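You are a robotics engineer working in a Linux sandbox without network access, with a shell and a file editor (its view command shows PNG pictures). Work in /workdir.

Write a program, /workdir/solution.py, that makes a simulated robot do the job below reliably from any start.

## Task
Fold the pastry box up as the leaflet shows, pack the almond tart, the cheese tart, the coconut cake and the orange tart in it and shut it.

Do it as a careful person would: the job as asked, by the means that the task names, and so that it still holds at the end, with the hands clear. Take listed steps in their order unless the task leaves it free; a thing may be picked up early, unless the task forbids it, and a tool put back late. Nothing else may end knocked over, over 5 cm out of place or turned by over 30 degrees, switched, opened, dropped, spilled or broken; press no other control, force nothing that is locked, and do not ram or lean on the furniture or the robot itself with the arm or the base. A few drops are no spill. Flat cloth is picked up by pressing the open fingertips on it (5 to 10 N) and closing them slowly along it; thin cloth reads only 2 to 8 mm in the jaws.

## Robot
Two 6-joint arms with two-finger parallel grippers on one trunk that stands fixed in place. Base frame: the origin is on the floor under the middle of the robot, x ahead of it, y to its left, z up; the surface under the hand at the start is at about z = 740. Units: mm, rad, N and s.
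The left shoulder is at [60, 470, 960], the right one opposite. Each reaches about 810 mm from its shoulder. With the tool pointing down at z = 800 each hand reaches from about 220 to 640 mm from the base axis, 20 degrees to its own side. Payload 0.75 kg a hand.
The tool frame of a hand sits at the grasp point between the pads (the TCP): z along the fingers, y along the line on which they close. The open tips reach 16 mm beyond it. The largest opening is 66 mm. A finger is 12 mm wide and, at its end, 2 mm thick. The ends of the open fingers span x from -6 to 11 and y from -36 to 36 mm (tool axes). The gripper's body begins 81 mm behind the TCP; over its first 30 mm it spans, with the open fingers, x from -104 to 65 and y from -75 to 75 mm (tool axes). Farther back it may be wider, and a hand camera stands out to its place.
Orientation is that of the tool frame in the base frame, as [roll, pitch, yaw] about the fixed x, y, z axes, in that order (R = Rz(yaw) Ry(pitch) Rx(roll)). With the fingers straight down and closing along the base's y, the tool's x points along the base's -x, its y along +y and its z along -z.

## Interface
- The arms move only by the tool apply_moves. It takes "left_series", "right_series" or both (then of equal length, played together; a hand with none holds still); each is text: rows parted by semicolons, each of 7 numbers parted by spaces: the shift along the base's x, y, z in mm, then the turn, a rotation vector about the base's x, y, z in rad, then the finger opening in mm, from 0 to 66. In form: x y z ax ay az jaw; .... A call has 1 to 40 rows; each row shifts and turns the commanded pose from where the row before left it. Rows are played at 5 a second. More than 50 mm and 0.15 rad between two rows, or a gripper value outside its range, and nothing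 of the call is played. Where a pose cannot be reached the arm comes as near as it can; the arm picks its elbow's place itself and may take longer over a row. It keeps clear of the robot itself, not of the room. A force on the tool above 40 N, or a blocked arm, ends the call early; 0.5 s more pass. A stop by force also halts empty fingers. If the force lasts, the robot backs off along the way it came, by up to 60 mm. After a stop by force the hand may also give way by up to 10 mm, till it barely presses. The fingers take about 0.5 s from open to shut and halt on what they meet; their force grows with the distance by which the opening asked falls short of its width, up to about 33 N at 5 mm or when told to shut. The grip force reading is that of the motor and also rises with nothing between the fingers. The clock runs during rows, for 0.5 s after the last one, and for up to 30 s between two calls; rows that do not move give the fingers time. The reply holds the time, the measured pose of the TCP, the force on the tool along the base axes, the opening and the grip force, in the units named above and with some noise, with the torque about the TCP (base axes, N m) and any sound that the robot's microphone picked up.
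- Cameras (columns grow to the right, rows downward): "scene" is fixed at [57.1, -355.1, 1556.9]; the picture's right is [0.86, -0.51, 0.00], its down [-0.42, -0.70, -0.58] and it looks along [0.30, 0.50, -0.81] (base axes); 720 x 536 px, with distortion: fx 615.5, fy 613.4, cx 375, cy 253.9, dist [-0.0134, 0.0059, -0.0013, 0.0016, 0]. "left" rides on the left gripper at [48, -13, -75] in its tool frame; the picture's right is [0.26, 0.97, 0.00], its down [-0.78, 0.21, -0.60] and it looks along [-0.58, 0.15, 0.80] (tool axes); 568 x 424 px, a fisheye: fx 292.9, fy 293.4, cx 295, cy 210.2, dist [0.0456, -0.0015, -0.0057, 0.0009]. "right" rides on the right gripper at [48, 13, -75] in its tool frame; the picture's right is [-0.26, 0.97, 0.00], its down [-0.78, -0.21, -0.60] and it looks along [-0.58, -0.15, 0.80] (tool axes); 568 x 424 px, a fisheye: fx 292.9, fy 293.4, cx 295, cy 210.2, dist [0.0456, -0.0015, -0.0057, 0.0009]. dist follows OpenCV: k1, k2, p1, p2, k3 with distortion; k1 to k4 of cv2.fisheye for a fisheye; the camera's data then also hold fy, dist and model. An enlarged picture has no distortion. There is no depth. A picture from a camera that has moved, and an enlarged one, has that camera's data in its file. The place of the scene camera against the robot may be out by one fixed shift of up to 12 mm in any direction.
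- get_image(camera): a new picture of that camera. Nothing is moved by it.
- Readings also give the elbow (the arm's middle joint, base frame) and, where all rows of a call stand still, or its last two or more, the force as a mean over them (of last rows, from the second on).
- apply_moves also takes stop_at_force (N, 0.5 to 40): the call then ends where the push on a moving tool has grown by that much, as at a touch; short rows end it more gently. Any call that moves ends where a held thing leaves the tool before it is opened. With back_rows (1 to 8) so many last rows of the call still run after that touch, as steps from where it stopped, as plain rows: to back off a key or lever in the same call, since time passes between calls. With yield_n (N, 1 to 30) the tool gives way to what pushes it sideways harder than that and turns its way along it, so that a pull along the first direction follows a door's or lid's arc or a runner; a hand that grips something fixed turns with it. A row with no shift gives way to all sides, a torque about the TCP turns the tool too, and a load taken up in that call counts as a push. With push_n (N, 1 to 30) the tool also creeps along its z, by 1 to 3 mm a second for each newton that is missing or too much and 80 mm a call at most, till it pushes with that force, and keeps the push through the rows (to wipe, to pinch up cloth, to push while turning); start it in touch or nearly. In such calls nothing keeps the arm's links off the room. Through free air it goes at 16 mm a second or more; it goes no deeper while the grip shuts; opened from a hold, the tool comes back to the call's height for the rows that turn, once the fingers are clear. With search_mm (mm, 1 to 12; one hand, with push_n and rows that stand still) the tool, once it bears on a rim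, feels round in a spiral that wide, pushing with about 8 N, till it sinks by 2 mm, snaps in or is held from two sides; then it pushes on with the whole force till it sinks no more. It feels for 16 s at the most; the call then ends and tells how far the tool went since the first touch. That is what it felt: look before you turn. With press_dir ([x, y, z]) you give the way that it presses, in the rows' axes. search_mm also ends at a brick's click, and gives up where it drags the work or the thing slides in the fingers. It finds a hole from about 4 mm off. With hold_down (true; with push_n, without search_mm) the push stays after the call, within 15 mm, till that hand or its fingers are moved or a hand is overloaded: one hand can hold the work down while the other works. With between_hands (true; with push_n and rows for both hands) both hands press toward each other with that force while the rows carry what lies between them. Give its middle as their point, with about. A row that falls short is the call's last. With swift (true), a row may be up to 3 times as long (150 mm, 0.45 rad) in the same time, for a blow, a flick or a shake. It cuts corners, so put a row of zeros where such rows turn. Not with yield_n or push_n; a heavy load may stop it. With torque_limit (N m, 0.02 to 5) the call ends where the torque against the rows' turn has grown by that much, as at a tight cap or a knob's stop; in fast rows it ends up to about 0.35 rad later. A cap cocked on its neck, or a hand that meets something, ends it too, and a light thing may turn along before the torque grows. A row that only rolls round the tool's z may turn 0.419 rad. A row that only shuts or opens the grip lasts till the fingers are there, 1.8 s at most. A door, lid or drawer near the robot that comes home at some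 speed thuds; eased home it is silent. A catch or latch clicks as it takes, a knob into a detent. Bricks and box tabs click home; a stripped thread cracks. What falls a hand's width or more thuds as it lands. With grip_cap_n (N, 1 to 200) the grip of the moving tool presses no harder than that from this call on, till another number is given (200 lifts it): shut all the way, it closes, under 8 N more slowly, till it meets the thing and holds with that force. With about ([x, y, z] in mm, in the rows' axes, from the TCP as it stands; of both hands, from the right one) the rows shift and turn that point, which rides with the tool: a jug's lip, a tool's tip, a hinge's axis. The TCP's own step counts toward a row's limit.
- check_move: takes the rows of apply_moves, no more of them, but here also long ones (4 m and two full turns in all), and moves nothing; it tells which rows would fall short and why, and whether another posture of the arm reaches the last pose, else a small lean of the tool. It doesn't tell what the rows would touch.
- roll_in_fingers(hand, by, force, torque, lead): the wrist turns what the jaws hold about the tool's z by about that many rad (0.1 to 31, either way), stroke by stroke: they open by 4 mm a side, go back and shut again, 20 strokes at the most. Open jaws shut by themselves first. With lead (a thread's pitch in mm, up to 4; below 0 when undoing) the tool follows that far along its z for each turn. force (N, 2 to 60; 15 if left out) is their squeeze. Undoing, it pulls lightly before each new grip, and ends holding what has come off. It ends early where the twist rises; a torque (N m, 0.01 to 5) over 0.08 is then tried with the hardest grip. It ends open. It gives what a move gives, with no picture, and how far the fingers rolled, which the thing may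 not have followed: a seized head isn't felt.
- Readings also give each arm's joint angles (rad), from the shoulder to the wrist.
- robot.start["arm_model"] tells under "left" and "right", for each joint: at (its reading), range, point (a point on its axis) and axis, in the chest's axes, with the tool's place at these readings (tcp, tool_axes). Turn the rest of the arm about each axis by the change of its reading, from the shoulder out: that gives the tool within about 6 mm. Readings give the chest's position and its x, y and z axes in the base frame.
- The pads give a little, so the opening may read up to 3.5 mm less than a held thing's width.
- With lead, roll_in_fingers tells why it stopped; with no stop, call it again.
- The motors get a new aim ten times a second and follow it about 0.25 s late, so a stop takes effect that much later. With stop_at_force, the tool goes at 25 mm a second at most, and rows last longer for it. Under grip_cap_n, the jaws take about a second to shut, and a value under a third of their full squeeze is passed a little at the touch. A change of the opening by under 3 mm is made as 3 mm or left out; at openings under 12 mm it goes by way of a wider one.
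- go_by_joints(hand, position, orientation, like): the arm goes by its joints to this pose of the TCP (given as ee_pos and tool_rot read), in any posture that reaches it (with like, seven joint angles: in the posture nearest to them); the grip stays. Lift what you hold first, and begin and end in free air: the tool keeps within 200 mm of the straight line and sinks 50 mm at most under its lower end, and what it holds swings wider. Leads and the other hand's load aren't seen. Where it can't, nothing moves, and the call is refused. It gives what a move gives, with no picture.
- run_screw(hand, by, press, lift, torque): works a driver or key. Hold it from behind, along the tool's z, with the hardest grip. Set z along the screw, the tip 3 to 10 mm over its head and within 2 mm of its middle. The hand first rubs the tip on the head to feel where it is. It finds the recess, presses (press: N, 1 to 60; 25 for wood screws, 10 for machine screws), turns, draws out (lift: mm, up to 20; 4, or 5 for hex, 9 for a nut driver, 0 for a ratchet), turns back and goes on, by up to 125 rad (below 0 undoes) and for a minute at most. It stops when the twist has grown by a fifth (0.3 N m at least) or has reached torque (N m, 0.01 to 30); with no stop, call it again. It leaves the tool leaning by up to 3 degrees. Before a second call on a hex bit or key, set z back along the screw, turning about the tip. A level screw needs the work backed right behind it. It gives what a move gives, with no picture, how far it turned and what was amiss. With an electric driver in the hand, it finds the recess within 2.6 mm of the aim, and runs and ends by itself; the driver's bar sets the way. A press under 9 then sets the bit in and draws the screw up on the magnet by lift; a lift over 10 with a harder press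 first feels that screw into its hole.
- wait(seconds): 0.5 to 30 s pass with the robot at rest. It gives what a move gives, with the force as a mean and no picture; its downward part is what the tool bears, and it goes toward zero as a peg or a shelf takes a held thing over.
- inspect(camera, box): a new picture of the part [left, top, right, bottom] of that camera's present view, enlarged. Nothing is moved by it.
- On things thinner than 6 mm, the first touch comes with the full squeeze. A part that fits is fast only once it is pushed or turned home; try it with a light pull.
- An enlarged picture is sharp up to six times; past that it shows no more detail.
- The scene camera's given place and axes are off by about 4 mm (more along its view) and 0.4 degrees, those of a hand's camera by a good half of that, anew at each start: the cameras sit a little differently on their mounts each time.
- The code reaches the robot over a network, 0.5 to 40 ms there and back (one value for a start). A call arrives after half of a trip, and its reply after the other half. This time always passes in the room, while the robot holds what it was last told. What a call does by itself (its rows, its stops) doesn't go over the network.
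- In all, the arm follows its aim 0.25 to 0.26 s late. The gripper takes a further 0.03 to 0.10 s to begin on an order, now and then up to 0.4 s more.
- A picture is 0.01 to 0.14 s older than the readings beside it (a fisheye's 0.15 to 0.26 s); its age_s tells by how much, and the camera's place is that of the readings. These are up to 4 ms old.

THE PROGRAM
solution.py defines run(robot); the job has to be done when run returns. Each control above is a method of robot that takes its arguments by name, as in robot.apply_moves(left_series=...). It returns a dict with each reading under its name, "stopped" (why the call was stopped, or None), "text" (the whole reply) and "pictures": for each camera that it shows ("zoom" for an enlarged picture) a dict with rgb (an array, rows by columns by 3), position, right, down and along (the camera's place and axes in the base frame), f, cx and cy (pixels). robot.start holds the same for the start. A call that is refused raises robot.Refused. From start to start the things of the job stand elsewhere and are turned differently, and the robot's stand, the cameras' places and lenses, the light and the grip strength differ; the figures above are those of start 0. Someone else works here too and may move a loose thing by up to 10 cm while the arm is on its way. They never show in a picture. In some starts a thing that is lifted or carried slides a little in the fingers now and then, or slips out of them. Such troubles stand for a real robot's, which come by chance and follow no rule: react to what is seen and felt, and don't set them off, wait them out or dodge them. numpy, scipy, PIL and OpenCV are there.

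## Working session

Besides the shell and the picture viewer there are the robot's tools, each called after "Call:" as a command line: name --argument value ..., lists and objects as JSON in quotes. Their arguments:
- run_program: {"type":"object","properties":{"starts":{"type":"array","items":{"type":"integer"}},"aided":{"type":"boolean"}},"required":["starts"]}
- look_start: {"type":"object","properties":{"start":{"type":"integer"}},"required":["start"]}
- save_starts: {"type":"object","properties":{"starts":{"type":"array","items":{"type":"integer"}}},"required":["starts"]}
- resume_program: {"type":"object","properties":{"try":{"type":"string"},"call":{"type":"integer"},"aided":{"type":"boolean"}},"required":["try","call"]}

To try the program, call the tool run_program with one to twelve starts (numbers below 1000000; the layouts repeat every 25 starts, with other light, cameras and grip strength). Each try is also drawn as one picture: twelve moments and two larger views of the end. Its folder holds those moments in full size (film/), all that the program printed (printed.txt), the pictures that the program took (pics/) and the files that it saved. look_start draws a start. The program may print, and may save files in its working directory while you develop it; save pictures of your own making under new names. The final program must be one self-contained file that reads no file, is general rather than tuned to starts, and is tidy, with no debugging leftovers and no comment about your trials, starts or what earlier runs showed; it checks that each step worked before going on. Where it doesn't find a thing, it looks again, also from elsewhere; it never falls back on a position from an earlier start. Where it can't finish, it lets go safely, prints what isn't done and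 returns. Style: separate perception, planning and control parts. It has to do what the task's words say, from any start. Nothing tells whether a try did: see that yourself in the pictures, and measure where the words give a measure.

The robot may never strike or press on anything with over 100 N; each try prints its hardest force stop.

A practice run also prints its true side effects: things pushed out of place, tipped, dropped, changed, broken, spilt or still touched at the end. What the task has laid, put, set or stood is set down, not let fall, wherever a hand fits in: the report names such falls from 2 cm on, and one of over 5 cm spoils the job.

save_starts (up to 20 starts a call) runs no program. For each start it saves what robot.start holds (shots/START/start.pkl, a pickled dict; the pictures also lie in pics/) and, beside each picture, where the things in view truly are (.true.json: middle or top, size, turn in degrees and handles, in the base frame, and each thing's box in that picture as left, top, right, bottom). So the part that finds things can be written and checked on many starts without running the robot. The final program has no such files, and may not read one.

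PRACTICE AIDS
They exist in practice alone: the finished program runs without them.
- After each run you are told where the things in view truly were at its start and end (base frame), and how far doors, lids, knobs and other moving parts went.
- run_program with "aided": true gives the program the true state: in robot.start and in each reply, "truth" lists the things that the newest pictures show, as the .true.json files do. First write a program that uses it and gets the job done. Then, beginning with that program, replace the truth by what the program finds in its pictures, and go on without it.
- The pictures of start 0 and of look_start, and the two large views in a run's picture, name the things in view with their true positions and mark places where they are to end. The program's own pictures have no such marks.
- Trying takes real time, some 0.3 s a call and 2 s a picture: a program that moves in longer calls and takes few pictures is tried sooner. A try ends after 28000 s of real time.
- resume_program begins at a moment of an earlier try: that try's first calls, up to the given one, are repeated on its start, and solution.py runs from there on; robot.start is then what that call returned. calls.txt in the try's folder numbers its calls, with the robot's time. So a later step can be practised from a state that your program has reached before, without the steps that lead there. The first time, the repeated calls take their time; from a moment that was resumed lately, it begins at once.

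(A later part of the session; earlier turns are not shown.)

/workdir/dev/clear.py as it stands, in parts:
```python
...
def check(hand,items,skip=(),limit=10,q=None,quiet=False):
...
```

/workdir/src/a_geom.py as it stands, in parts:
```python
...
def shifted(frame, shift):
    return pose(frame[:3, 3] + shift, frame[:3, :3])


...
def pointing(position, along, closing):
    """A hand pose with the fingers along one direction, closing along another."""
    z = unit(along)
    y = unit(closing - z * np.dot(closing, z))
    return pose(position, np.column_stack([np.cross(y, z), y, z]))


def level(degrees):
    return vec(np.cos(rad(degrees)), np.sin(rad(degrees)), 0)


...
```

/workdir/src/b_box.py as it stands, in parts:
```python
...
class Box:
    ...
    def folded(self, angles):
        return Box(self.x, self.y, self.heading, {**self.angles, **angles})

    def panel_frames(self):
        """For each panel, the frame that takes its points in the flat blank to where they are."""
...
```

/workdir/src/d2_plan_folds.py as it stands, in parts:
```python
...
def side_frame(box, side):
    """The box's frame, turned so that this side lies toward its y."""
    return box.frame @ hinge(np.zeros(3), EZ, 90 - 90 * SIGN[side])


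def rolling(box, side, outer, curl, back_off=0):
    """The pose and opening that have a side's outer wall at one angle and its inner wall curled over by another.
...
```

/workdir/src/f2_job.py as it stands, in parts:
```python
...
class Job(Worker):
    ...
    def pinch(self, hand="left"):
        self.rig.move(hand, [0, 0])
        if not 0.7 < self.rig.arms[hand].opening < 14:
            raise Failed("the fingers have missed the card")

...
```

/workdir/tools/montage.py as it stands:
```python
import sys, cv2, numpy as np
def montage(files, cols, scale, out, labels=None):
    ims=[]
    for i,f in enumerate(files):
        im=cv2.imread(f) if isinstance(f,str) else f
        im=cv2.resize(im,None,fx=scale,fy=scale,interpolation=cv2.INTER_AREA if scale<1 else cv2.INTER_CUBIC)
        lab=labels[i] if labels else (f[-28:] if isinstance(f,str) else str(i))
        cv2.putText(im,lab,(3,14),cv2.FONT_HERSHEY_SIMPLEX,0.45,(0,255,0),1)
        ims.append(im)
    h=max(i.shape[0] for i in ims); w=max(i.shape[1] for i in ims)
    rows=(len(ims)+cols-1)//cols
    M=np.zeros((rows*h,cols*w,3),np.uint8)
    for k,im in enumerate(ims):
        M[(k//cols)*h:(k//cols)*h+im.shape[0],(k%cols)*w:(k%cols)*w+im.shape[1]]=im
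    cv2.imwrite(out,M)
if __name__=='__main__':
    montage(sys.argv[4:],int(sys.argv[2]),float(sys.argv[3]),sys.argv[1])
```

```bash
cd /workdir && cat src/d1_plan.py src/d2_plan_folds.py src/e_control.py
```

```text
# ---------------------------------------------------------------------------
# Planning: where the hands go to look, and ways that keep them clear of things
# ---------------------------------------------------------------------------

PARKED = {"left": rad([-10, -22, 105, 0, 85, 0]), "right": rad([15, -10, 90, 0, 90, 0])}
EYE = {"left": vec(45.5, -13, -91), "right": vec(45.5, 13, -91)}

# Swing and tilt of the fingers, their spin (degrees), and the camera's distance.
CALIBRATION_GAZES = {
    "left": [(-75, 50, 30, 450), (-60, 45, 90, 400), (-60, 40, 60, 360), (-105, 30, -15, 390),
             (-30, 15, -45, 360), (30, 25, -90, 350), (90, 35, -90, 350), (150, 5, 60, 320)],
    "right": [(-15, 40, 90, 400), (-30, 30, 60, 450), (45, 45, -30, 450), (45, 50, -45, 420),
              (30, 50, -60, 450), (30, 40, -60, 440)],
}


def bearing_from(hand, point):
    """The heading of the arm's plane when it reaches for a point."""
    return deg(np.arctan2(*(point - SHOULDER[hand])[1::-1]))


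def gaze(hand, target, swing, tilt, spin, distance):
    """The hand pose from which its camera sees a target between the fingertips."""
    heading = bearing_from(hand, target)
    return (pointing(target, leaning(heading + swing, tilt), level(heading + 90 + spin))
            @ pose(unit(EYE[hand]) * distance - EYE[hand]))


def drawn_back(tip, distance):
    return tip @ pose((0, 0, -distance))


def block(low, high, step=14):
    """Points on the faces of a block."""
    sides = [np.linspace(a, b, 2 + int((b - a) / step)) for a, b in zip(low, high)]
    grid = np.stack(np.meshgrid(*sides, indexing="ij"), -1)
    shell = np.ones(grid.shape[:3], bool)
    shell[1:-1, 1:-1, 1:-1] = False
    return grid[shell]


HAND_BODY = {hand: np.vstack([block((-23, -75, -113), (18, 75, -88)), block((-107, -21, -146), (-47, 21, -97)),
                              block(EYE[hand] - 12.5, EYE[hand] + 12.5), block((-37, -35, -236), (33, 35, -113), 20)])
             for hand in HANDS}
FINGER = np.array([(1.7 + across * (4.8 + 0.2 * depth + 0.0022 * depth ** 2), out * (2.1 + 0.36 * depth), -depth)
                   for depth in range(0, 88, 8) for across in (-1, 0, 1) for out in (0, 1)])


def arm_points(hand, joints, jaw):
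    """Points on the two fingers, the rest of the hand and the forearm, in this order."""
    elbow, wrist, tip = arm_frames(hand, joints)
    finger = FINGER + (0, jaw / 2, 0)
    side = unit(np.cross(wrist - elbow, EZ))
    under = unit(np.cross(side, wrist - elbow))
    forearm = [np.linspace(wrist, elbow, 16) + 28 * way for way in (side, -side, under, -under)]
    return np.vstack([carry(tip, np.vstack([finger, finger * (1, -1, 1), HAND_BODY[hand]])), *forearm])


def stand_gaps(points):
    return np.maximum(points[:, 0] - STAND_X, points[:, 2] - STAND_TOP)


def gaps(points, box):
    """About how far points lie from each panel, the table and the robot's stand."""
    out = []
    for panel, frame in zip(PANELS.values(), box.stacked_frames()):
        local = carry(inverse(frame), points)
        out.append(np.hypot(np.maximum(panel.outside(local), 0), local[:, 2] - CARD / 2) - CARD / 2)
    return np.array(out + [points[:, 2] - TABLE, stand_gaps(points)])


def route(hand, start, goal, jaw, box):
    """Joint angles to pass through so that the arm keeps clear of the box, the table and the stand."""
    def room(joints):
        return gaps(arm_points(hand, joints, jaw), box).min()

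    def free(a, b):
        count = 3 + int(np.abs((b - a) * JOINT_LEVERS).sum() / 22)
        least = min(14, room(a) - 2, room(b) - 2)
        return all(room(joints) > least for joints in np.linspace(a, b, count)[1:-1])

    def detours(joints):
        tip = forward(hand, joints)
        for back, up in ((0, 0), (40, 50), (60, 120), (0, 200), (40, 260)):
            try:
                there = backward(hand, shifted(drawn_back(tip, back), EZ * up), joints)
            except Unreachable:
                continue
            if not up or within_range(there, 0.12) and free(joints, there):
                yield there

    if free(start, goal):
        return [goal]
    ways = [[a, b] for a in detours(start) for b in detours(goal)]
    ways += [[a, PARKED[hand], b] for a, b in ways]
    ways.sort(key=lambda way: np.abs(np.diff([start, *way, goal], axis=0) * JOINT_LEVERS).sum())
    for way in ways:
        if all(free(a, b) for a, b in zip(way, way[1:])):
            return way + [goal]
    raise Unreachable(f"no free way for the {hand} arm")
# ---------------------------------------------------------------------------
# Planning: the hands' poses for each fold. A crease keeps only about two thirds
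# of a bend, and that only if it is held a while, so each one is bent well past square.
# ---------------------------------------------------------------------------

# Where the box is stood so that the left hand can work on it and the right one hold it: x, y and heading.
BACK_WALL_PLACE, LEFT_SIDE_PLACE, RIGHT_SIDE_PLACE = (310, 288, -2), (378, 288, -20), (375, 205, 165)
BOX_GAZES = [(-70, 40, 20, 370), (-20, 12, -20, 370), (-110, 28, -10, 390), (-50, 45, 60, 420)]
END = {"back": 1, "front": -1}


def by_finger(point, heading, tilt, jaw, flip=1, finger=-1):
    """The pose of a hand that leans along its closing line, with its rear (-1) or fore (1) fingertip at a point."""
    return pointing(point, leaning(heading, tilt), -flip * level(heading)) @ pose((0, finger * flip * jaw / 2, 0))


def swung(name, angle, point):
    """Where a point of a panel goes as its crease bends."""
    return carry(hinge(PANELS[name].pivot, PANELS[name].axis, angle), point)


def workable(hand, poses, jaw, box):
    """Whether the arm can go through these poses with all but its fingers clear."""
    joints = None
    for tip in poses:
        try:
            joints = backward(hand, tip, joints)
        except Unreachable:
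            return False
        points = arm_points(hand, joints, jaw)
        if not within_range(joints, 0.2) or gaps(points[2 * len(FINGER):], box).min() < 4 or stand_gaps(points).min() < 18:
            return False
    return True


def first_workable(hand, options, jaw, box):
    for poses in options:
        if workable(hand, poses, jaw, box):
            return poses
    raise Unreachable(f"the {hand} hand has no room")


def holding_down(box, force):
    """The pose in which the right hand's open fingers hold a flat part of the blank on the table."""
    spots = [("right outer", (0, -125)), ("right inner", (0, -190)), ("right inner", (30, -200)),
             ("right inner", (-25, -205)), ("floor", (0, -50)), ("back", (97, -60)), ("right front ear", (-97, -120))]
    points = [carry(box.frame, (*spot, CARD)) for name, spot in spots if box.panel_frames()[name][2, 2] > 0.995]
    for swing, point, tilt in itertools.product((0, 20, 40), points, range(20, 55, 5)):
        heading = bearing_from("right", point) + swing
        tip = pointing(point, leaning(heading, tilt), level(heading + 90))
        try:
            joints = backward("right", tip)
        except Unreachable:
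            continue
        postures = joints, joints + joint_give("right", joints, -force * EZ)
        if joints[4] > rad(18) and all(
                within_range(q, 0.07) and stand_gaps(arm_points("right", q, JAW_MAX)).min() > 20 for q in postures):
            return tip
    raise Unreachable("the right hand cannot hold the blank")


def prising(box, name, point):
    """Poses in which a fingertip comes down beside a flat panel's edge, meets it and takes it up."""
    heading = -90 * np.sign(point[1])
    edge, out = vec(*point, 0), -level(heading)
    way = [edge + 10 * out + 60 * EZ, edge + 8 * out + 12 * EZ, edge + 6 * out - 2 * EZ,
           *(swung(name, angle, edge) for angle in (0, 15, 30, 45)), edge + 20 * out + 55 * EZ]
    return first_workable("left", ([box.frame @ by_finger(p, heading, 12, JAW_MAX, flip) for p in way]
                                   for flip in (1, -1)), JAW_MAX, box)


def wall_grip(box, wall, wall_angle=0, ear_angle=54, slant=39):
    """The pose of the hand that has a wall by its left ear, its fingers slanting toward the wall's crease."""
    end, ear = END[wall], f"left {wall} ear"
    grip = pointing((end * (WALL_X + 32), 116, CARD / 2), -level(90 - slant * end), end * EZ)
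    return box.folded({wall: wall_angle, ear: ear_angle}).panel_frames()[ear] @ grip


def carrying(box, place):
    """Poses in which the hand comes to the raised back ear, has it, and has brought the flat blank to a place."""
    def poses(slant, roll):
        grip, there = (wall_grip(state, "back", slant=slant) @ hinge(np.zeros(3), EZ, roll)
                       for state in (box, box.at(*place)))
        return [drawn_back(grip, 55), grip, blend(grip, there, 0.5), there]

    return first_workable("left", itertools.starmap(poses, itertools.product((0, -25, 25), (0, 180))), JAW_MAX, box)


def wall_push(box, wall, angle):
    """The pose of the shut fingers that push a wall over to an angle."""
    point = swung(wall, angle, (END[wall] * (WALL_X + 49), 22, -4))
    if wall == "back":
        along = leaning(180, np.interp(angle, (70, 145), (50, 28)))
    else:
        along = leaning(0, 6)
        point[2] = max(point[2], 50 * (angle < 90))
    return box.frame @ pointing(point, along, EY)


def ear_push(box, side, angle):
    """The pose of the shut fingers that push a back ear round, low down so that its wall stays up."""
    s = SIGN[side]
    heading = s * np.interp(angle, (-15, 55, 120, 146), (-100, -80, -75, -63))
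    point = vec(WALL_X - 51 * np.sin(rad(angle)), s * (EAR_Y + 51 * np.cos(rad(angle))), 12)
    return box.frame @ pointing(point, leaning(heading, 40), s * level(heading))


def ear_grip(box, side, angle):
    """The pose of the hand that has a front ear from above."""
    s, ear = SIGN[side], f"{side} front ear"
    return box.folded({ear: angle}).panel_frames()[ear] @ pointing((-WALL_X - 35, s * 122, CARD / 2), EX, -s * EZ)


def side_frame(box, side):
    """The box's frame, turned so that this side lies toward its y."""
    return box.frame @ hinge(np.zeros(3), EZ, 90 - 90 * SIGN[side])


def rolling(box, side, outer, curl, back_off=0):
    """The pose and opening that have a side's outer wall at one angle and its inner wall curled over by another.

    The fore fingertip drives the inner wall; the rear one comes to keep the outer wall from springing open.
    """
    frames = Box(0, 0, 0, {"left outer": outer, "left top": curl / 2, "left inner": curl / 2}).panel_frames()
    x, lean = (-12, 24) if side == "left" else (8, 0)
    fore = carry(frames["left inner"], (x, np.interp(curl, (110, 160), (207, 202)), -back_off)) - TABLE * EZ
    rear = carry(frames["left outer"], (x, OUTER_Y + 47, 0)) - TABLE * EZ
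    rear[2] = min(rear[2], fore[2])
    tilt, jaw = deg(np.arctan2(fore[2] - rear[2], rear[1] - fore[1])), np.linalg.norm(rear - fore)
    if curl < 55:
        tilt, jaw = 50, np.interp(outer, (35, 70), (0, 60))
    return side_frame(box, side) @ by_finger(fore, -90, tilt, jaw, finger=1) @ hinge(np.zeros(3), EY, -lean), jaw
# ---------------------------------------------------------------------------
# Control: the two arms
# ---------------------------------------------------------------------------

SIDEWAYS_JOINTS = vec(1, 0, 0, 1, 0, 1)


class Stopped(Failed):
    """The robot ended a move early."""


class Arm:
    """One arm: its calibration, its last command and its last readings. Joint angles are the true ones."""

    def __init__(self, hand):
        self.hand = hand
        self.offsets = np.zeros(6)      # true joint angles less the motors' readings
        self.direction = np.zeros(6)    # the way each joint moved last
        self.trim = np.zeros(6)         # added to the command to cancel what a load bends
        self.goal = self.command = self.read = self.tcp = self.force = None
        self.jaw = self.opening = JAW_MAX

    def take(self, reply):
        name = self.hand + "_"
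        self.tcp = pose(reply[name + "ee_pos"], Rotation.from_euler("xyz", reply[name + "tool_rot"]).as_matrix())
        self.read = np.delete(reply[name + "joint angles"], 2)
        self.force, self.opening = np.array(reply[name + "contact_force"]), reply[name + "opening"]

    def calibrate(self, offsets):
        self.goal, self.offsets = self.goal + offsets - self.offsets, offsets

    @property
    def tip(self):
        """Where the hand truly is."""
        return forward(self.hand, self.read + self.offsets)

    @property
    def aim(self):
        """Where the hand was last sent."""
        return forward(self.hand, self.goal)

    def joints_for(self, tip, like=None):
        joints = backward(self.hand, tip, like)
        if not within_range(joints - self.offsets, 0.02):
            raise Unreachable(f"a joint of the {self.hand} arm ends before {np.round(deg(joints))}")
        return joints

    def bearing(self, tip, force):
        """The joint angles that make the hand push with a force on something that it meets at a pose."""
        joints = self.joints_for(tip, self.goal)
        return joints + joint_give(self.hand, joints, np.asarray(force, float))

    def sample(self, steps, speed):
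        """Joint angles and openings, five a second, for a list of steps.

        A step is a pose (reached in a straight line), joint angles (reached by the joints),
        an opening, or a pair of one of the first two and an opening.
        """
        q, jaw, out = self.goal, self.jaw, []
        reach, swing = speed / 5, min(0.125, speed / 700)
        for step in steps:
            if np.isscalar(step):
                out += [(q, float(step))] * (1 + int(abs(step - jaw) / 25))
                jaw = float(step)
                continue
            target, new_jaw = step if isinstance(step, tuple) else (step, jaw)
            if target.ndim == 1:
                marks = [forward(self.hand, joints) for joints in np.linspace(q, target, 7)]
                length = 6 * np.max([apart(a, b) / (reach, swing) for a, b in zip(marks, marks[1:])])
                path = np.linspace(q, target, 2 + int(max(length, np.abs(target - q).max() / 0.2)))[1:]
            else:
                here, path = forward(self.hand, q), [q]
                for share in np.linspace(0, 1, 2 + int(max(apart(here, target) / (reach, swing))))[1:]:
                    last, new = path[-1], self.joints_for(blend(here, target, share), path[-1])
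                    path += list(np.linspace(last, new, 2 + int(np.abs(new - last).max() / 0.2))[1:])
                path = path[1:]
            out += [(p, jaw + (new_jaw - jaw) * (k + 1) / len(path)) for k, p in enumerate(path)]
            q, jaw = path[-1], new_jaw
        return out

    def rows(self, samples):
        """The rows that lead through these samples, with the joints' lag made up for."""
        out = []
        for q, jaw in samples:
            self.direction = np.clip(self.direction + (q - self.goal) / rad(0.08), -1, 1)
            motors = q - self.offsets + self.trim - joint_lag(self.hand, q, self.direction)
            command = forward(self.hand, motors) @ inverse(TCP_TO_TIP)
            share = 1 / max(1, *apart(self.command, command) / (49.5, 0.148))
            shift = command[:3, 3] - self.command[:3, 3]
            spin = turn_of(command[:3, :3] @ self.command[:3, :3].T)
            out.append(" ".join(f"{v:.5f}" for v in (*shift * share, *spin * share, np.clip(jaw, 0, JAW_MAX))))
            self.goal, self.command, self.jaw = q, blend(self.command, command, share), jaw
        return ";".join(out)


class Rig:
    """The robot's calls in terms of true hand poses."""

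    def __init__(self, robot):
        self.robot = robot
        self.arms = {hand: Arm(hand) for hand in HANDS}
        self.heard = ""
        self.take(robot.start)

    def take(self, reply):
        for arm in self.arms.values():
            arm.take(reply)
        self.time = reply["time"]
        return reply

    def wait(self, seconds):
        self.take(self.robot.wait(seconds=seconds))

    def picture(self, camera):
        self.wait(0.5)
        joints = self.arms[camera].read if camera in HANDS else None
        return View(self.robot.get_image(camera=camera)["pictures"][camera], camera, joints)

    def reset(self, hand, joints):
        """Go by the joints to a pose given outright, so that the command is known exactly."""
        arm = self.arms[hand]
        motors = joints - arm.offsets
        tcp = forward(hand, motors) @ inverse(TCP_TO_TIP)
        self.take(self.robot.go_by_joints(
            hand=hand, position=tcp[:3, 3].tolist(), like=np.insert(motors, 2, 0).tolist(),
            orientation=Rotation.from_matrix(tcp[:3, :3]).as_euler("xyz").tolist()))
        arm.goal, arm.command, arm.trim = joints, tcp, np.zeros(6)

    def move(self, hand, steps, speed=150, grip=200):
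        """Play steps (see Arm.sample); speed is in mm a second, grip the most that the fingers squeeze."""
        arm = self.arms[hand]
        samples = arm.sample(steps, speed)
        for first in range(0, len(samples), 40):
            series = {hand + "_series": arm.rows(samples[first:first + 40])}
            reply = self.take(self.robot.apply_moves(grip_cap_n=grip, **series))
            if reply["stopped"] or "out of reach" in reply["text"]:
                arm.goal, arm.command, arm.trim = arm.read + arm.offsets, arm.tcp, np.zeros(6)
                raise Stopped(f"a move ended early: {reply['stopped']}")

    def correct(self, hand, joints=1):
        """Trim the command by what these joints fall short."""
        arm = self.arms[hand]
        arm.trim = np.clip(arm.trim + 0.7 * joints * (arm.goal - arm.offsets - arm.read), -0.12, 0.12)

    def settle(self, hand, grip=200, within=1.0):
        """Trim the command until the free hand is where it was sent."""
        arm = self.arms[hand]
        for _ in range(3):
            if apart(arm.aim, arm.tip)[0] > within:
                self.correct(hand)
                self.move(hand, [arm.goal], grip=grip)
```

```bash
cd /workdir && cat src/f1_worker.py src/f2_job.py dev/harness.py dev/dry.py dev/clear.py; cat solution.py
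```

```text
# ---------------------------------------------------------------------------
# Control: looking at the box, getting about it and holding it
# ---------------------------------------------------------------------------

class Worker:
    """The rig together with what it knows of itself and of the box."""

    def __init__(self, robot):
        self.rig = Rig(robot)
        self.left, self.right = self.rig.arms.values()
        self.box = self.calibration = None

    def travel(self, hand, target, jaw=JAW_MAX, then=()):
        """Go to a pose or to joint angles by a free way."""
        arm = self.rig.arms[hand]
        goal = target if target.ndim == 1 else arm.joints_for(target)
        way = route(hand, arm.goal, goal, max(jaw, arm.jaw), self.box)
        arm.trim = np.zeros(6)
        self.rig.move(hand, [*way[:-1], (goal, jaw), *then], 230)

    def view_from(self, hand, tip):
        self.travel(hand, tip)
        return self.calibration.place(self.rig.picture(hand))

    def find_blank(self):
        for camera in ("scene", *HANDS):
            view, guess = self.rig.picture(camera), Box(345, 200, 0)
            if fit_view(view, guess, 190, 55):
                frame = view.read @ inverse(view.frame) @ guess.frame
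                return Box(*frame[:2, 3], deg(np.arctan2(frame[1, 0], frame[0, 0])))
        return None

    def calibrate(self):
        """Find the flat blank, and learn from it where the hands truly are."""
        self.box = self.find_blank()
        for hand in HANDS:
            self.rig.reset(hand, PARKED[hand])
        self.box = self.box or self.find_blank()
        if self.box is None:
            raise Failed("the flat box is not to be seen")
        views = []
        for hand in HANDS[::-1]:
            for spec in CALIBRATION_GAZES[hand]:
                self.travel(hand, gaze(hand, carry(self.box.frame, (30, 0, 0)), *spec))
                view = self.rig.picture(hand)
                views += [view] * bool(fit_view(view, self.box, 70, 12.5))
                view.maps.clear()
            if sum(view.camera == hand for view in views) < 4:
                raise Failed(f"the {hand} hand's camera does not find the flat box")
            if hand == "right":
                self.travel(hand, PARKED[hand])
        self.calibration, self.box, agreed = calibrate(views, self.box)
        if np.sort(agreed)[2] < 0.55:
            raise Failed("the pictures of the flat box disagree")
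        for hand in HANDS:
            self.rig.arms[hand].calibrate(self.calibration.offsets[hand])

    def look(self, unsure=None, expected=None):
        """Find the box anew; unsure gives the range in which to seek the angles of creases just moved."""
        self.box = self.box.folded(expected or {})
        views = []
        for specs in (BOX_GAZES[:2], BOX_GAZES[2:]):
            tips = [gaze("left", carry(self.box.frame, (0, 0, 20)) + 30 * EY, *spec) for spec in specs]
            tips.sort(key=lambda tip: apart(tip, self.left.aim) @ (1, 300))
            views += [self.view_from("left", tip) for tip in tips]
            box, agreed = follow_box(views, self.box, unsure or {})
            if agreed > 0.5:
                self.box = box
                return box.angles
        raise Failed("the box is not to be seen")

    @contextmanager
    def held_down(self, force=18):
        """Keep the box still with the right hand on its flat right side."""
        tip = holding_down(self.box, force)
        self.travel("right", shifted(tip, 80 * EZ), then=[shifted(tip, 12 * EZ)])
        self.rig.move("right", [tip, self.right.bearing(tip, -force * EZ)], 60)
        yield
        self.rig.move("right", [self.right.joints_for(tip)], 80)
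        self.rig.move("right", [shifted(tip, 80 * EZ)])
        self.travel("right", PARKED["right"])
# ---------------------------------------------------------------------------
# The job
# ---------------------------------------------------------------------------

CREASE_TIME = 11


class Job(Worker):

    def expect(self, name, low, high=180):
        if not low <= self.box.angles[name] <= high:
            raise Failed(f"the {name} stands at {self.box.angles[name]:.0f} degrees")

    def pinch(self, hand="left"):
        self.rig.move(hand, [0, 0])
        if not 0.7 < self.rig.arms[hand].opening < 14:
            raise Failed("the fingers have missed the card")

    def prise(self, name, point):
        """Raise a flat panel by the friction of a fingertip on its edge; it stays a little raised."""
        above, near, down, *arc, away = prising(self.box, name, point)
        toward_holder = unit((self.right.tip - down)[:3, 3] * (1, 1, 0))
        force = 7.5 * unit(toward_holder - np.sign(point[1]) * self.box.frame[:3, 1])
        self.travel("left", above, then=[near])
        self.rig.move("left", [down], 40)
        self.rig.move("left", [self.left.bearing(arc[0], force - 3 * EZ)], 40)
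        self.rig.move("left", [self.left.bearing(tip, force) for tip in arc[1:]], 200)
        self.rig.move("left", [away])

    def raise_ear(self, wall):
        ear = f"left {wall} ear"
        if self.box.angles[ear] < 14:
            self.prise(ear, (92 * END[wall], EAR_EDGE))
            self.look({ear: (0, 70)}, {ear: 25})
        self.expect(ear, 14)

    def take_ear(self, grip):
        self.travel("left", drawn_back(grip, 55), 56)
        self.rig.move("left", [grip], 100)
        self.rig.move("left", [25, 15, 8, 3], 100)
        self.pinch()

    def bring_blank(self):
        """Slide the flat blank to where there is room to fold it."""
        with self.held_down():
            self.raise_ear("back")
            _, grip, _, there = carrying(self.box, BACK_WALL_PLACE)
            self.take_ear(grip)
        self.box = self.box.at(*BACK_WALL_PLACE)
        self.rig.move("left", [there], 90)
        self.rig.move("left", [15, 35, 56, drawn_back(there, 55)])
        self.look()

    def raise_wall(self, wall):
        """Take a wall by its left ear and fold it up."""
        ear = f"left {wall} ear"
        with self.held_down():
            self.raise_ear(wall)
            self.take_ear(wall_grip(self.box, wall))
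        way = [wall_grip(self.box, wall, *angles) for angles in ((20, 48), (45, 35), (70, 15), (90, 0), (115, -8), (134, -12))]
        self.rig.move("left", way)
        self.rig.wait(5)
        rest = wall_grip(self.box, wall, 78, 3)
        self.rig.move("left", [way[-2], way[-3], rest, 30, drawn_back(rest, 70)])
        self.look({wall: (0, 100), ear: (-21, 45)}, {wall: 70, ear: 3, "lid": self.box.angles["lid"] or 2, f"right {wall} ear": -1})
        self.expect(wall, 50)

    def bring_forward(self):
        """Slide the box away from the robot by its back ear, to make room before its front wall."""
        angles = self.box.angles["back"], self.box.angles["left back ear"]
        grip = wall_grip(self.box, "back", *angles)
        self.travel("left", drawn_back(grip, 55), 30)
        self.rig.move("left", [grip], 100)
        self.pinch()
        self.box = self.box.at(*LEFT_SIDE_PLACE)
        there = wall_grip(self.box, "back", *angles)
        self.rig.move("left", [there, 30, drawn_back(there, 55)], 80)
        self.look({"left back ear": (-30, 30)})

    def square_wall(self, wall):
        """Press a raised wall so far over that it springs back to square."""
        start = self.box.angles[wall] - 22
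        first = wall_push(self.box, wall, start)
        aside = self.box.frame[:3, :3] @ (vec(25, 200, 15) if wall == "back" else vec(0, 0, 35))
        with self.held_down():
            self.travel("left", shifted(first, aside), 0, then=[first])
            self.rig.move("left", [wall_push(self.box, wall, angle) for angle in np.linspace(start, 142, 7)[1:]], 90)
            for angle in (148, 152, 155, 158, 161):
                self.rig.move("left", [wall_push(self.box, wall, angle)], 40)
                self.rig.wait(1)
                reached = min(np.arange(120, 165, 0.5), key=lambda a: abs(wall_push(self.box, wall, a) - self.left.tip)[2, 3])
                note(self, "reached", reached)
                if reached > 151 or np.linalg.norm(self.left.force) > 27:
                    break
            self.rig.wait(CREASE_TIME - 2)
            self.rig.move("left", [wall_push(self.box, wall, angle) for angle in (135, 120, 105)], 80)
            self.rig.move("left", [wall_push(self.box, wall, angle) for angle in (90, 72)], 25)
            self.rig.move("left", [first, shifted(first, aside)], 200)
        ears = {f"{side} {wall} ear": (-30, 30) for side in SIGN}
        self.look({wall: (60, 100), **ears, **({"lid": (-6, 30)} if wall == "back" else {})}, {wall: 87})
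        self.expect(wall, 83)

    def fold_back_ear(self, side):
        ear = f"{side} back ear"
        start = self.box.angles[ear] - 22
        way = [ear_push(self.box, side, angle) for angle in np.linspace(start, 146, 9)]
        self.travel("left", drawn_back(way[0], 70), 0, then=way[:1])
        for part in (way[1:4], way[4:6], way[6:8], way[8:]):
            self.rig.move("left", part, 100)
            self.rig.correct("left", SIDEWAYS_JOINTS)
        self.rig.wait(CREASE_TIME)
        clear = ear_push(self.box, side, 65)
        self.rig.move("left", [ear_push(self.box, side, 120), ear_push(self.box, side, 92), clear, drawn_back(clear, 80)])
        self.box = self.box.folded({ear: 90})

    def fold_front_ear(self, side):
        ear = f"{side} front ear"
        way = [ear_grip(self.box, side, angle) for angle in np.linspace(self.box.angles[ear], 152, 9)]
        self.travel("left", drawn_back(way[0], 55), 30)
        self.rig.move("left", [way[0]], 100)
        self.pinch()
        self.rig.move("left", way[1:])
        self.rig.wait(CREASE_TIME)
        rest = ear_grip(self.box, side, 91)
        self.rig.move("left", [ear_grip(self.box, side, 130), ear_grip(self.box, side, 110), rest, 22, drawn_back(rest, 60)])
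        self.box = self.box.folded({ear: 90})

    def fold_ears(self, side):
        with self.held_down():
            self.fold_back_ear(side)
            self.fold_front_ear(side)
        self.look({f"{side} {wall} ear": (0, 120) for wall in END})

    def steps(self):
        return [
            ("finding the flat box", self.calibrate),
            ("bringing the blank into reach", self.bring_blank),
            ("raising the back wall", lambda: self.raise_wall("back")),
            ("squaring the back wall", lambda: self.square_wall("back")),
            ("making room for the front wall", self.bring_forward),
            ("raising the front wall", lambda: self.raise_wall("front")),
            ("squaring the front wall", lambda: self.square_wall("front")),
            ("folding the left ears", lambda: self.fold_ears("left")),
        ]
"""dev harness: loads src/*.py into one namespace, wraps robot for logging, truth and checkpoints"""
import glob,pickle,os,sys,time,copy,traceback
for _f in sorted(glob.glob((os.environ.get('SRC') or '/workdir/src')+'/*.py')): exec(compile(open(_f).read(),_f,'exec'),globals())
np.set_printoptions(precision=1,suppress=True,linewidth=200)
SHORT={'front wall':'F','back wall':'B','lid':'lid','tuck flap':'tuck','left front ear':'LF','right front ear':'RF','left back ear':'LB','right back ear':'RB','left outer wall':'Lo','left wall top':'Lt','left inner wall':'Li','right outer wall':'Ro','right wall top':'Rt','right inner wall':'Ri','left lid wing':'Lw','right lid wing':'Rw'}
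LONG={'F':'front','B':'back','lid':'lid','tuck':'tuck','LF':'left front ear','RF':'right front ear','LB':'left back ear','RB':'right back ear','Lo':'left outer','Lt':'left top','Li':'left inner','Ro':'right outer','Rt':'right top','Ri':'right inner','Lw':'left wing','Rw':'right wing'}
DEV={'verbose':0,'job':None,'shown':{}}
class Spy:
    def __init__(s,robot,n=0):
        s.r=robot; s.start=robot.start; s.Refused=robot.Refused; s.n=n; s.T={}; s.fresh=set(); s.note(robot.start)
    def note(s,r):
        if 'truth' in r:
            s.fresh=set()
            for t in r['truth']: k=t['name'].replace('pastry box ',''); k=SHORT.get(k,k); s.T[k]=t; s.fresh.add(k)
    def __getattr__(s,name):
        if name.startswith('__'): raise AttributeError(name)
        def f(**kw):
            r=getattr(s.r,name)(**kw); s.n+=1; s.note(r); s.last=r
            if name in('apply_moves','go_by_joints','wait'):
                extra=[l[:170] for l in r['text'].split('\n') if not l.startswith(('time','left_','right_','chest','left joints','right joints'))]
                if r['stopped'] or extra: print('  call',s.n,'NOTE',str(r['stopped'])[:90],extra)
            return r
        return f
    def changes(s):
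        b=s.T.get('pastry box')
        if not b: return ''
        now={'box':(*[int(x) for x in b['centre']],int(b['yaw']+90),int(b['tilt'])),**{k:s.T[k]['now'] for k in LONG if k in s.T}}; old=DEV['shown']
        ch={k:v for k,v in now.items() if np.abs(np.subtract(v,old.get(k,0))).max()>1.2}; old.update(ch)
        return ' '.join('%s=%s'%(k,str(v).replace(' ','')) for k,v in ch.items())
def note(job,*a): print('   ',job.rig.robot.n,*a)
def state(rig,hand,tag=''):
    a=rig.arms[hand]; B=DEV['job'].box.frame; f=lambda v: ' '.join('%.0f'%x for x in v)
    print(' ',rig.robot.n,tag+hand[0],'[%s] e[%s] F%.0f j%.1f'%(f(carry(inverse(B),a.tip[:3,3])),f(B[:3,:3].T@(a.tip-a.aim)[:3,3]),np.linalg.norm(a.force),a.opening),rig.robot.changes())
def wrapm(cls,name,after):
    old=getattr(cls,name)
    def f(self,*a,**k):
        r=old(self,*a,**k); after(self,r,*a,**k); return r
    setattr(cls,name,f)
def _moved(rig,r,hand,*a,**k):
    if DEV['verbose'] and sys._getframe(2).f_code.co_name not in('travel','held_down'): state(rig,hand)
wrapm(Rig,'move',_moved)
wrapm(Rig,'wait',lambda rig,r,s: DEV['verbose'] and s>.6 and state(rig,'left','wait '))
_follow=follow_box
def follow_box(views,box,unsure):
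    t=time.time(); b,a=_follow(views,box,unsure); job=DEV['job']
    if job and '/runs/' in os.getcwd():
        s=job.rig.robot; T=s.T; tb=T.get('pastry box')
        print(' ',s.n,'LOOK %.2f'%a,vec(*b.place),vec(*tb['centre'][:2],tb['yaw']+90) if tb else '',' '.join('%s=%.0f%s'%(k,b.angles[n],'(%.0f)'%T[k]['now'] if k in T and abs(T[k]['now']-b.angles[n])>1.5 else '') for k,n in LONG.items() if abs(b.angles[n])>1.5 or k in T and abs(T[k]['now'])>2),'%.1fs'%(time.time()-t))
        vs=[copy.copy(v) for v in views]
        for v in vs: v.maps={}; v.rgb=v.rgb.astype(np.uint8); v.shade=v.shade.astype(np.float16)
        pickle.dump((vs,box,unsure,b,dict(T)),open('look_%03d.pkl'%s.n,'wb'))
    return b,a
def loadlook(f):
    vs,*r=pickle.load(open(f,'rb'))
    for v in vs: v.shade=v.shade.astype(np.float32); v.rgb=v.rgb.astype(np.float32)
    return (vs,*r)
def snap(job,X=(0,0,40),half=150):
    p=job.scene; c=np.array([p['right'],p['down'],p['along']])@(carry(job.box.frame,X)-p['position']); u,v=p['f']*c[0]/c[2]+p['cx'],p['f']*c[1]/c[2]+p['cy']; h=half*p['f']/c[2]
    job.rig.robot.inspect(camera='scene',box=[int(x) for x in (max(0,u-h*4/3),max(0,v-h),min(719,u+h*4/3),min(535,v+h))])
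def checkpoint(job,name):
    r=job.rig.robot; job.rig.robot=None; pickle.dump((job,r.n,r.T),open('ck_%s.pkl'%name,'wb')); job.rig.robot=r; print('== ck',name,'call',r.n,'t',job.rig.time)
def restore(robot,run,name):
    job,n,T=pickle.load(open(glob.glob('/workdir/runs/%s*/ck_%s.pkl'%(run,name))[0],'rb')); s=Spy(robot,n); s.T={**T,**s.T}
    job.rig.robot=s; DEV['job']=job; return job
def guarded(f):
    def run(robot):
        try: f(robot)
        except Exception: print(''.join(l for l in traceback.format_exc().splitlines(True) if '^^' not in l and 'harness.py' not in l and 'r=old' not in l)[-700:])
        print(' '*3000)
    return run
def drive(robot,run=None,first=0,last=99,verbose=1):
    """run steps first..last-1, from checkpoint `first` of a run"""
    if run: job=restore(robot,run,first)
    else: job=DEV['job']=Job(Spy(robot)); job.scene={k:v for k,v in robot.start['pictures']['scene'].items() if k!='rgb'}
    for i,(name,step) in list(enumerate(job.steps()))[first:last]:
        DEV['verbose']=verbose and i>=verbose; print('##',i,name); step(); checkpoint(job,i+1)
    DEV['verbose']=1
    return job
sys.path.insert(0,'/workdir/tools')
def overlay(view,box,k=1):
    v=cv2.resize(view.rgb[:,:,::-1].astype(np.uint8),None,fx=k,fy=k).copy()
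    for a in view.project(edges_in_sight(view,box).placed(box)[0]):
        if np.abs(a).max()<3000: cv2.circle(v,tuple(np.rint((a+.5)*k-.5).astype(int).tolist()),1,(255,0,0) if view.blind[view.cells(a)] else (0,0,255),-1)
    return v
"""kinematic dry run: dry.py [-v] [first step] layouts..."""
from clear import *
import harness as H
LAY=[(307,180,0),(311,190,37),(382,119,27),(356,138,15),(392,252,34),(391,218,27),(324,266,0),(371,314,-32),(317,289,18),(392,125,28),(317,126,20),(394,248,11),(370,218,23),(298,160,-5),(307,248,-31),(331,312,-3),(320,123,7),(325,208,-16),(337,141,-26),(340,333,-27),(355,163,15),(354,265,-25),(344,112,-22),(303,73,-10),(327,240,31)]
V={'on':False}
class DryRig(Rig):
    def __init__(s):
        s.arms={h:Arm(h) for h in HANDS}; s.time=0; s.heard='click'; s.robot=s; s.n=0
        for h,a in s.arms.items(): a.goal=a.read=PARKED[h]; a.force=np.zeros(3)
    def wait(s,t): s.time+=t
    def move(s,hand,steps,speed=150,grip=200,**k):
        a=s.arms[hand]; sm=a.sample(steps,speed); s.time+=len(sm)/5+.5; s.n+=1
        qs=np.array([q for q,j in sm]); who=sys._getframe(1).f_code.co_name
        st=min(stand_gaps(arm_points(hand,q,j)).min() for q,j in sm); warn=''
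        if st<12: warn+=' STAND %.0f'%st
        if not all(within_range(q,.075) for q in qs): warn+=' NEARLIMIT'
        if np.abs(qs[:,4]).min()<rad(10): warn+=' SINGULAR'
        if V['on']:
            c=min(clearance(hand,q,j,s.job.box) for q,j in sm)[1]
            print('  ',who,hand[0],len(sm),deg(qs[-1]).round().astype(int),c[:90],warn)
        elif warn: print('  ',who,hand[0],deg(qs[-1]).round().astype(int),warn)
        a.goal=a.read=sm[-1][0]; a.jaw=sm[-1][1]; a.opening=max(a.jaw,2)
class DryJob(Job):
    def __init__(s,lay):
        s.rig=DryRig(); s.rig.job=s; s.left,s.right=s.rig.arms.values(); s.box=Box(*lay)
    def view_from(s,hand,tip): s.travel(hand,tip); s.rig.time+=.5
H.follow_box=lambda views,box,unsure:(box,1)
H.note=lambda *a:None
if __name__=='__main__':
    a=sys.argv[1:]; first=int(a[0]); 
    for l in [int(x) for x in a[1:]] or range(25):
        job=DryJob(LAY[l]); print('layout',l)
        try:
            for i,(name,step) in list(enumerate(job.steps()))[1:(2 if first<0 else 99)]:
                V['on']=0<first<=i
                if V['on']: print('##',i,name,'t=%.0f'%job.rig.time)
                step()
        except Failed as e: print('FAILED',name,e,[f.name for f in traceback.extract_tb(e.__traceback__)][2:])
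    print('t',job.rig.time)
"""offline clearance checks"""
from harness import *
OBST=NAMES+['table','stand']; NF=2*len(FINGER)
def clearance(hand,q,jaw,box,skip=(),limit=10):
    g=gaps(arm_points(hand,q,jaw),box); out=[]
    for n,row in zip(OBST,g):
        if n not in skip: out.append((row[:NF].min(),'f/'+n))
        i=NF+row[NF:].argmin(); b=HAND_BODY[hand]
        k='fore' if i-NF>=len(b) else 'd405' if b[i-NF,0]<-40 else 'cube' if b[i-NF,0]>25 and b[i-NF,2]>-110 else 'rail' if b[i-NF,2]>=-113 else 'body'
        out.append((row[i],k+'/'+n))
    out.sort(); return out[0][0],' '.join('%s %.0f'%(n,d) for d,n in out if d<limit)
def check(hand,items,skip=(),limit=10,q=None,quiet=False):
    worst=99
    for tag,tip,jaw,box in items:
        try: q=backward(hand,tip,q)
        except Unreachable:
            if not quiet: print(tag,'unreachable')
            worst=-99; continue
        d,s=clearance(hand,q,jaw,box,skip,limit); ok=within_range(q,0.1); worst=min(worst,d if ok else -50)
        if not quiet: print(tag,deg(q).round().astype(int),'' if ok else 'LIMIT',s)
    return worst
def optimise(hand,stages,make,grid,skip=(),cap=15,bend=14,w=0.03):
    """stages: list of args; make(stage,params)->(tip,jaw,box) or None; DP over params"""
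    import itertools
    P=list(itertools.product(*grid)); layers=[]
    for st in stages:
        L=[]
        for p in P:
            m=make(st,p)
            if m is None: continue
            try: q=backward(hand,m[0])
            except Unreachable: continue
            if not within_range(q,.15) or q[4]<rad(bend): continue
            d,s=clearance(hand,q,m[1],m[2],skip,cap)
            if d>-1: L.append((p,q,min(d,cap),s))
        if not L: print('none at',st); return
        layers.append(L)
    cost=np.array([(cap-l[2])**2/10 for l in layers[0]]); back=[]
    for A,B in zip(layers,layers[1:]):
        qa,qb=deg([l[1] for l in A]),deg([l[1] for l in B]); c=cost[:,None]+w*((qa[:,None]-qb)**2).sum(2)/20
        back.append(c.argmin(0)); cost=c.min(0)+np.array([(cap-l[2])**2/10 for l in B])
    i=cost.argmin(); idx=[i]
    for b in back[::-1]: i=b[i]; idx.append(i)
    for st,L,i in zip(stages,layers,idx[::-1]): print(st,L[i][0],deg(L[i][1]).round().astype(int),L[i][3])
import sys; sys.path.insert(0,'/workdir/dev')
from harness import *
@guarded
def run(robot):
    job=drive(robot,'037',8); rig=job.rig
    with job.held_down():
        b=job.box.folded({'back':91})
        at=lambda a: b.frame@pointing(carry(inverse(b.frame)@b.folded({'lid':a}).panel_frames()['lid'],(245,60,-3)),leaning(-100,60),EX)
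        job.travel('left',shifted(at(-28),b.frame[:3,1]*100),0,then=[at(-28)])
        for a in (0,15,28): rig.move('left',[at(a)],100)
        rig.move('left',[at(10),at(-5),shifted(at(-5),b.frame[:3,1]*100)],100)
        job.prise('left inner',(0,SIDE_EDGE))
        job.look({'left outer':(0,60),'left inner':(0,45),'lid':(0,30)},{'left outer':15,'left top':2,'left inner':5})
        checkpoint(job,'a')
        o,c=job.box.angles['left outer'],job.box.angles['left top']+job.box.angles['left inner']
        R=lambda *a: rolling(job.box,'left',*a)
        first,j=R(o,c,14); job.travel('left',shifted(first,job.box.frame[:3,1]*35),j,then=[first])
        for o,c in ((o+10,c+3),(50,max(c,18)),(70,max(c,27)),(85,40),(87,60),(88,76),(88,90),(88,103),(88,116),(88,130),(88,145),(89,160),(90,170),(90,180)):
            rig.move('left',[R(o,c)],100); rig.correct('left',SIDEWAYS_JOINTS)
            if c in(60,103,130,160,180): snap(job,(0,90,40),100)
            if np.linalg.norm(job.left.force)>28: break
        checkpoint(job,'b'); raise Failed('end')
```

```bash
cd /workdir && cat tools/last.sh tools/sub.py && RUN=runs/038_start3 tools/last.sh '*zoom*' 3 0.6; ls runs/038_start3 runs/038_start3/pics runs/038_start3/film
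```

```text
#!/bin/bash
# usage: last.sh [glob] [cols] [scale]  -> prints log of the newest run, montage to /tmp/m1.png
R=${RUN:-$(ls -d /workdir/runs/* | tail -1)}; echo $R; cut -c1-230 $R/printed.txt | grep -v '^ *$'
F=$(ls $R/pics/*${1:-zoom}*.png 2>/dev/null | grep -v /000_); [ -n "$F" ] && python3 /workdir/tools/montage.py /tmp/m1.png ${2:-3} ${3:-0.6} $F; true
"""helpers for editing src: rep(file, old, new), fn(file, name, new_source)"""
import re,glob
def path(f): return glob.glob('/workdir/src/%s*.py'%f)[0] if '/' not in f else '/workdir/'+f
def rep(f,a,b):
    p=path(f); s=open(p).read(); assert s.count(a)==1,(f,a,s.count(a)); open(p,'w').write(s.replace(a,b))
def fn(f,src,name=None,before=None):
    """replace (or add) the def/class that src defines; empty src with name deletes"""
    p=path(f); L=open(p).read().split('\n'); src=src.strip('\n')
    name=name or re.search(r'(?:def|class) (\w+)',src).group(1)
    find=lambda n:[i for i,l in enumerate(L) if re.match(r'\s*(def|class) %s\b'%n,l) and (not src or len(l)-len(l.lstrip())==len(src)-len(src.lstrip()))]
    gap=['']*(1 if src.startswith(' ') else 2); hit=find(name)
    if not hit:
        if before:
            i=find(before)[0]; i-=L[i-1].strip().startswith('@'); L[i:i]=src.split('\n')+gap
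        else:
            while L and not L[-1]: L.pop()
            L+=gap+src.split('\n')+['']
    else:
        i=hit[0]; ind=len(L[i])-len(L[i].lstrip()); j=i+1
        while j<len(L) and (not L[j].strip() or len(L[j])-len(L[j].lstrip())>ind): j+=1
        if src:
            while not L[j-1].strip(): j-=1
        i-=L[i-1].strip().startswith('@'); L[i:j]=src.split('\n') if src else []
    open(p,'w').write('\n'.join(L))
runs/038_start3
  206 l [66 61 180] e[-2 1 -0] F16 j0.0 box=(368,277,742,-19,0) F=85.6 B=91.7 LF=89.7 RF=-25.5 LB=88.8 RB=-11.9
  207 l [37 61 176] e[-0 1 -0] F17 j0.0 lid=13.7
  208 l [15 62 170] e[2 2 3] F17 j0.0 box=(364,278,742,-17,0) lid=21.2 Lw=3.1 Rw=-14.9
  209 l [76 163 178] e[-2 3 -1] F16 j0.0 B=88.9 lid=6.9 Lw=1.5 Rw=-0.9
  211 l [-2 194 6] e[-2 0 1] F7 j66.0 
  212 l [2 182 10] e[-3 30 4] F22 j66.1 Lo=1.5
  213 l [4 144 51] e[-3 12 -0] F12 j66.0 Lt=29.8 Li=31.5
  214 l [-3 210 60] e[-3 2 -2] F11 j66.0 Lo=-0.2 Lt=10.6 Li=11.7
  220 LOOK 0.81 [361.  275.3 -17.1] [364. 277. -18.] F=86 B=90 lid=3(7) LF=89 RF=-24(-26) LB=91(89) RB=-13 Lo=2(-0) Lt=5(11) Li=13 0.5s
== ck a call 220 t 433.6
  222 l [-14 201 38] e[-2 3 -3] F12 j0.0 box=(364,277,745,-18,2) Lo=5.8 Lt=16.1 Li=16.7 Ro=2.4
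  223 l [-13 164 85] e[-1 1 -1] F14 j25.1 box=(364,276,750,-18,5) Lo=30.2 Lt=23.6 Li=23.2 Ro=5.0
  224 l [-12 147 89] e[0 17 0] F16 j58.8 Lo=49.4 Lt=22.4 Li=21.4
  call 225 NOTE stopped in row 2 (left hand): the arm was blocked (hand on something outside); the command ['stops so far: 1', 'stopped in row 2 (left hand): the arm was blocked (hand on something outside); the commanded pose is n
Traceback (most recent call last):
  File "solution.py", line 19, in run
    rig.move('left',[R(o,c)],100); rig.correct('left',SIDEWAYS_JOINTS)
  File "/workdir/src/e_control.py", line 138, in move
    raise Stopped(f"a move ended early: {reply['stopped']}")
harness.Stopped: a move ended early: stopped in row 2 (left hand): the arm was blocked (hand on something outside); the commanded pose is now the measured one
runs/038_start3:
calls.txt
ck_a.pkl
film
film.png
look_220.pkl
pics
printed.txt
solution.py

runs/038_start3/film:
00_0s.png
01_24s.png
02_42s.png
03_71s.png
04_101s.png
05_127s.png
06_161s.png
07_191s.png
08_243s.png
09_303s.png
10_359s.png
11_441s.png

runs/038_start3/pics:
240_left.json
240_left.png
257_left.json
257_left.png
260_left.json
260_left.png
```

View /workdir/runs/038_start3/film/11_441s.png

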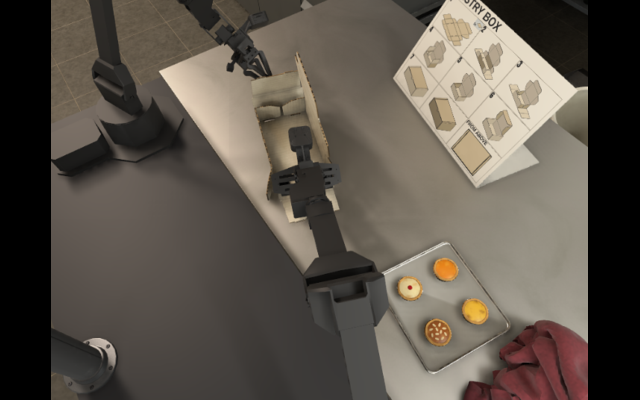

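View /workdir/runs/038_start3/pics/260_left.png

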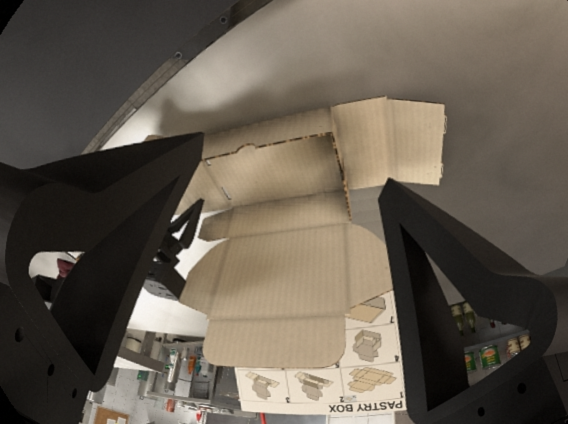

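```bash
cd /workdir
cat > /tmp/k1.py <<'E'
from clear import *
def side_grip(box,side,outer,curl,r=34,x=-25,slant=15,flip=1):
    fr=Box(0,0,0,{"left outer":outer,"left top":curl/2,"left inner":curl/2}).panel_frames()["left inner"]
    return side_frame(box,side)@shifted(fr,-TABLE*EZ)@pointing((x,INNER_Y+r,CARD/2),level(-90+slant),flip*EZ)
def go(place,side,**k):
    b=Box(*place,{'front':87,'back':87,'lid':4,f'{side} front ear':90,f'{side} back ear':90})
    print(place,side,k)
    check('left',[((o,c),side_grip(b,side,o,c,**k),66 if c==54 else 3,b.folded({f'{side} outer':o,f'{side} top':c/2,f'{side} inner':c/2})) for o,c in ((0,54),(0,75),(0,90),(0,105),(0,130),(45,95),(88,60))],skip=[f'{side} inner'])
go((364,277,-18),'left',x=-40,slant=8,flip=-1)
go((378,230,-5),'left',x=-35,slant=12,flip=-1)
go((378,230,15),'left',x=-35,slant=12,flip=-1)
go((375,205,165),'right',x=15,slant=0,flip=-1)
E
tools/py /tmp/k1.py
```

```text
(364, 277, -18) left {'x': -40, 'slant': 8, 'flip': -1}
(0, 54) [-20  28 119  41  57 -65]  
(0, 75) [ -8  16 129  29  37 -48]  
(0, 90) [  4  12 134   4  27 -18]  
(0, 105) [ 17  12 136 -33  28  27]  
(0, 130) [ 36  23 133 -60  48  67]  f/left front ear -1 rail/front -1 f/front 0
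(45, 95) [ 45  23 128 -56  63  65]  rail/front 7
(88, 60) [ 54  28 121 -52  76  67]  rail/front 4
(378, 230, -5) left {'x': -35, 'slant': 12, 'flip': -1}
(0, 54) [-15  21 137  64  43 -72]  
(0, 75) [  2  11 140  42  23 -39]  
(0, 90) [ 16   9 139  -7  20  18]  
(0, 105) [ 29  13 135 -37  32  54]  
(0, 130) [ 44  28 124 -47  57  72]  f/left front ear -1 f/front 0 rail/front 0
(45, 95) [ 50  29 116 -45  73  68]  rail/front 5
(88, 60) [ 57  36 104 -43  87  67]  rail/front 3
(378, 230, 15) left {'x': -35, 'slant': 12, 'flip': -1}
(0, 54) [-12  13 159 102  35 -92]  
(0, 75) [ 13   2 154  51   9 -19]  
(0, 90) [ 28   5 147 -23  22  63]  
(0, 105) [ 38  12 137 -30  40  76]  
(0, 130) [ 47  30 119 -32  66  80]  f/left front ear -1 f/front 0 rail/front 0
(45, 95) [ 50  33 108 -30  84  76]  rail/front 5
(88, 60) [ 54  42  92 -30  99  72]  rail/front 3
(375, 205, 165) right {'x': 15, 'slant': 0, 'flip': -1}
(0, 54) [ -4  34 105  40  60 -45]  
(0, 75) [  8  26 110  20  48 -22]  
(0, 90) [ 17  25 111   0  45   2]  
(0, 105) [ 27  27 109 -19  49  25]  
(0, 130) [ 39  37 101 -40  67  49]  f/right front ear 0 f/right back ear 7 fore/tuck 9
(45, 95) [ 45  39  94 -42  81  50]  
(88, 60) [ 52  45  84 -43  94  51]  fore/tuck 6
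```

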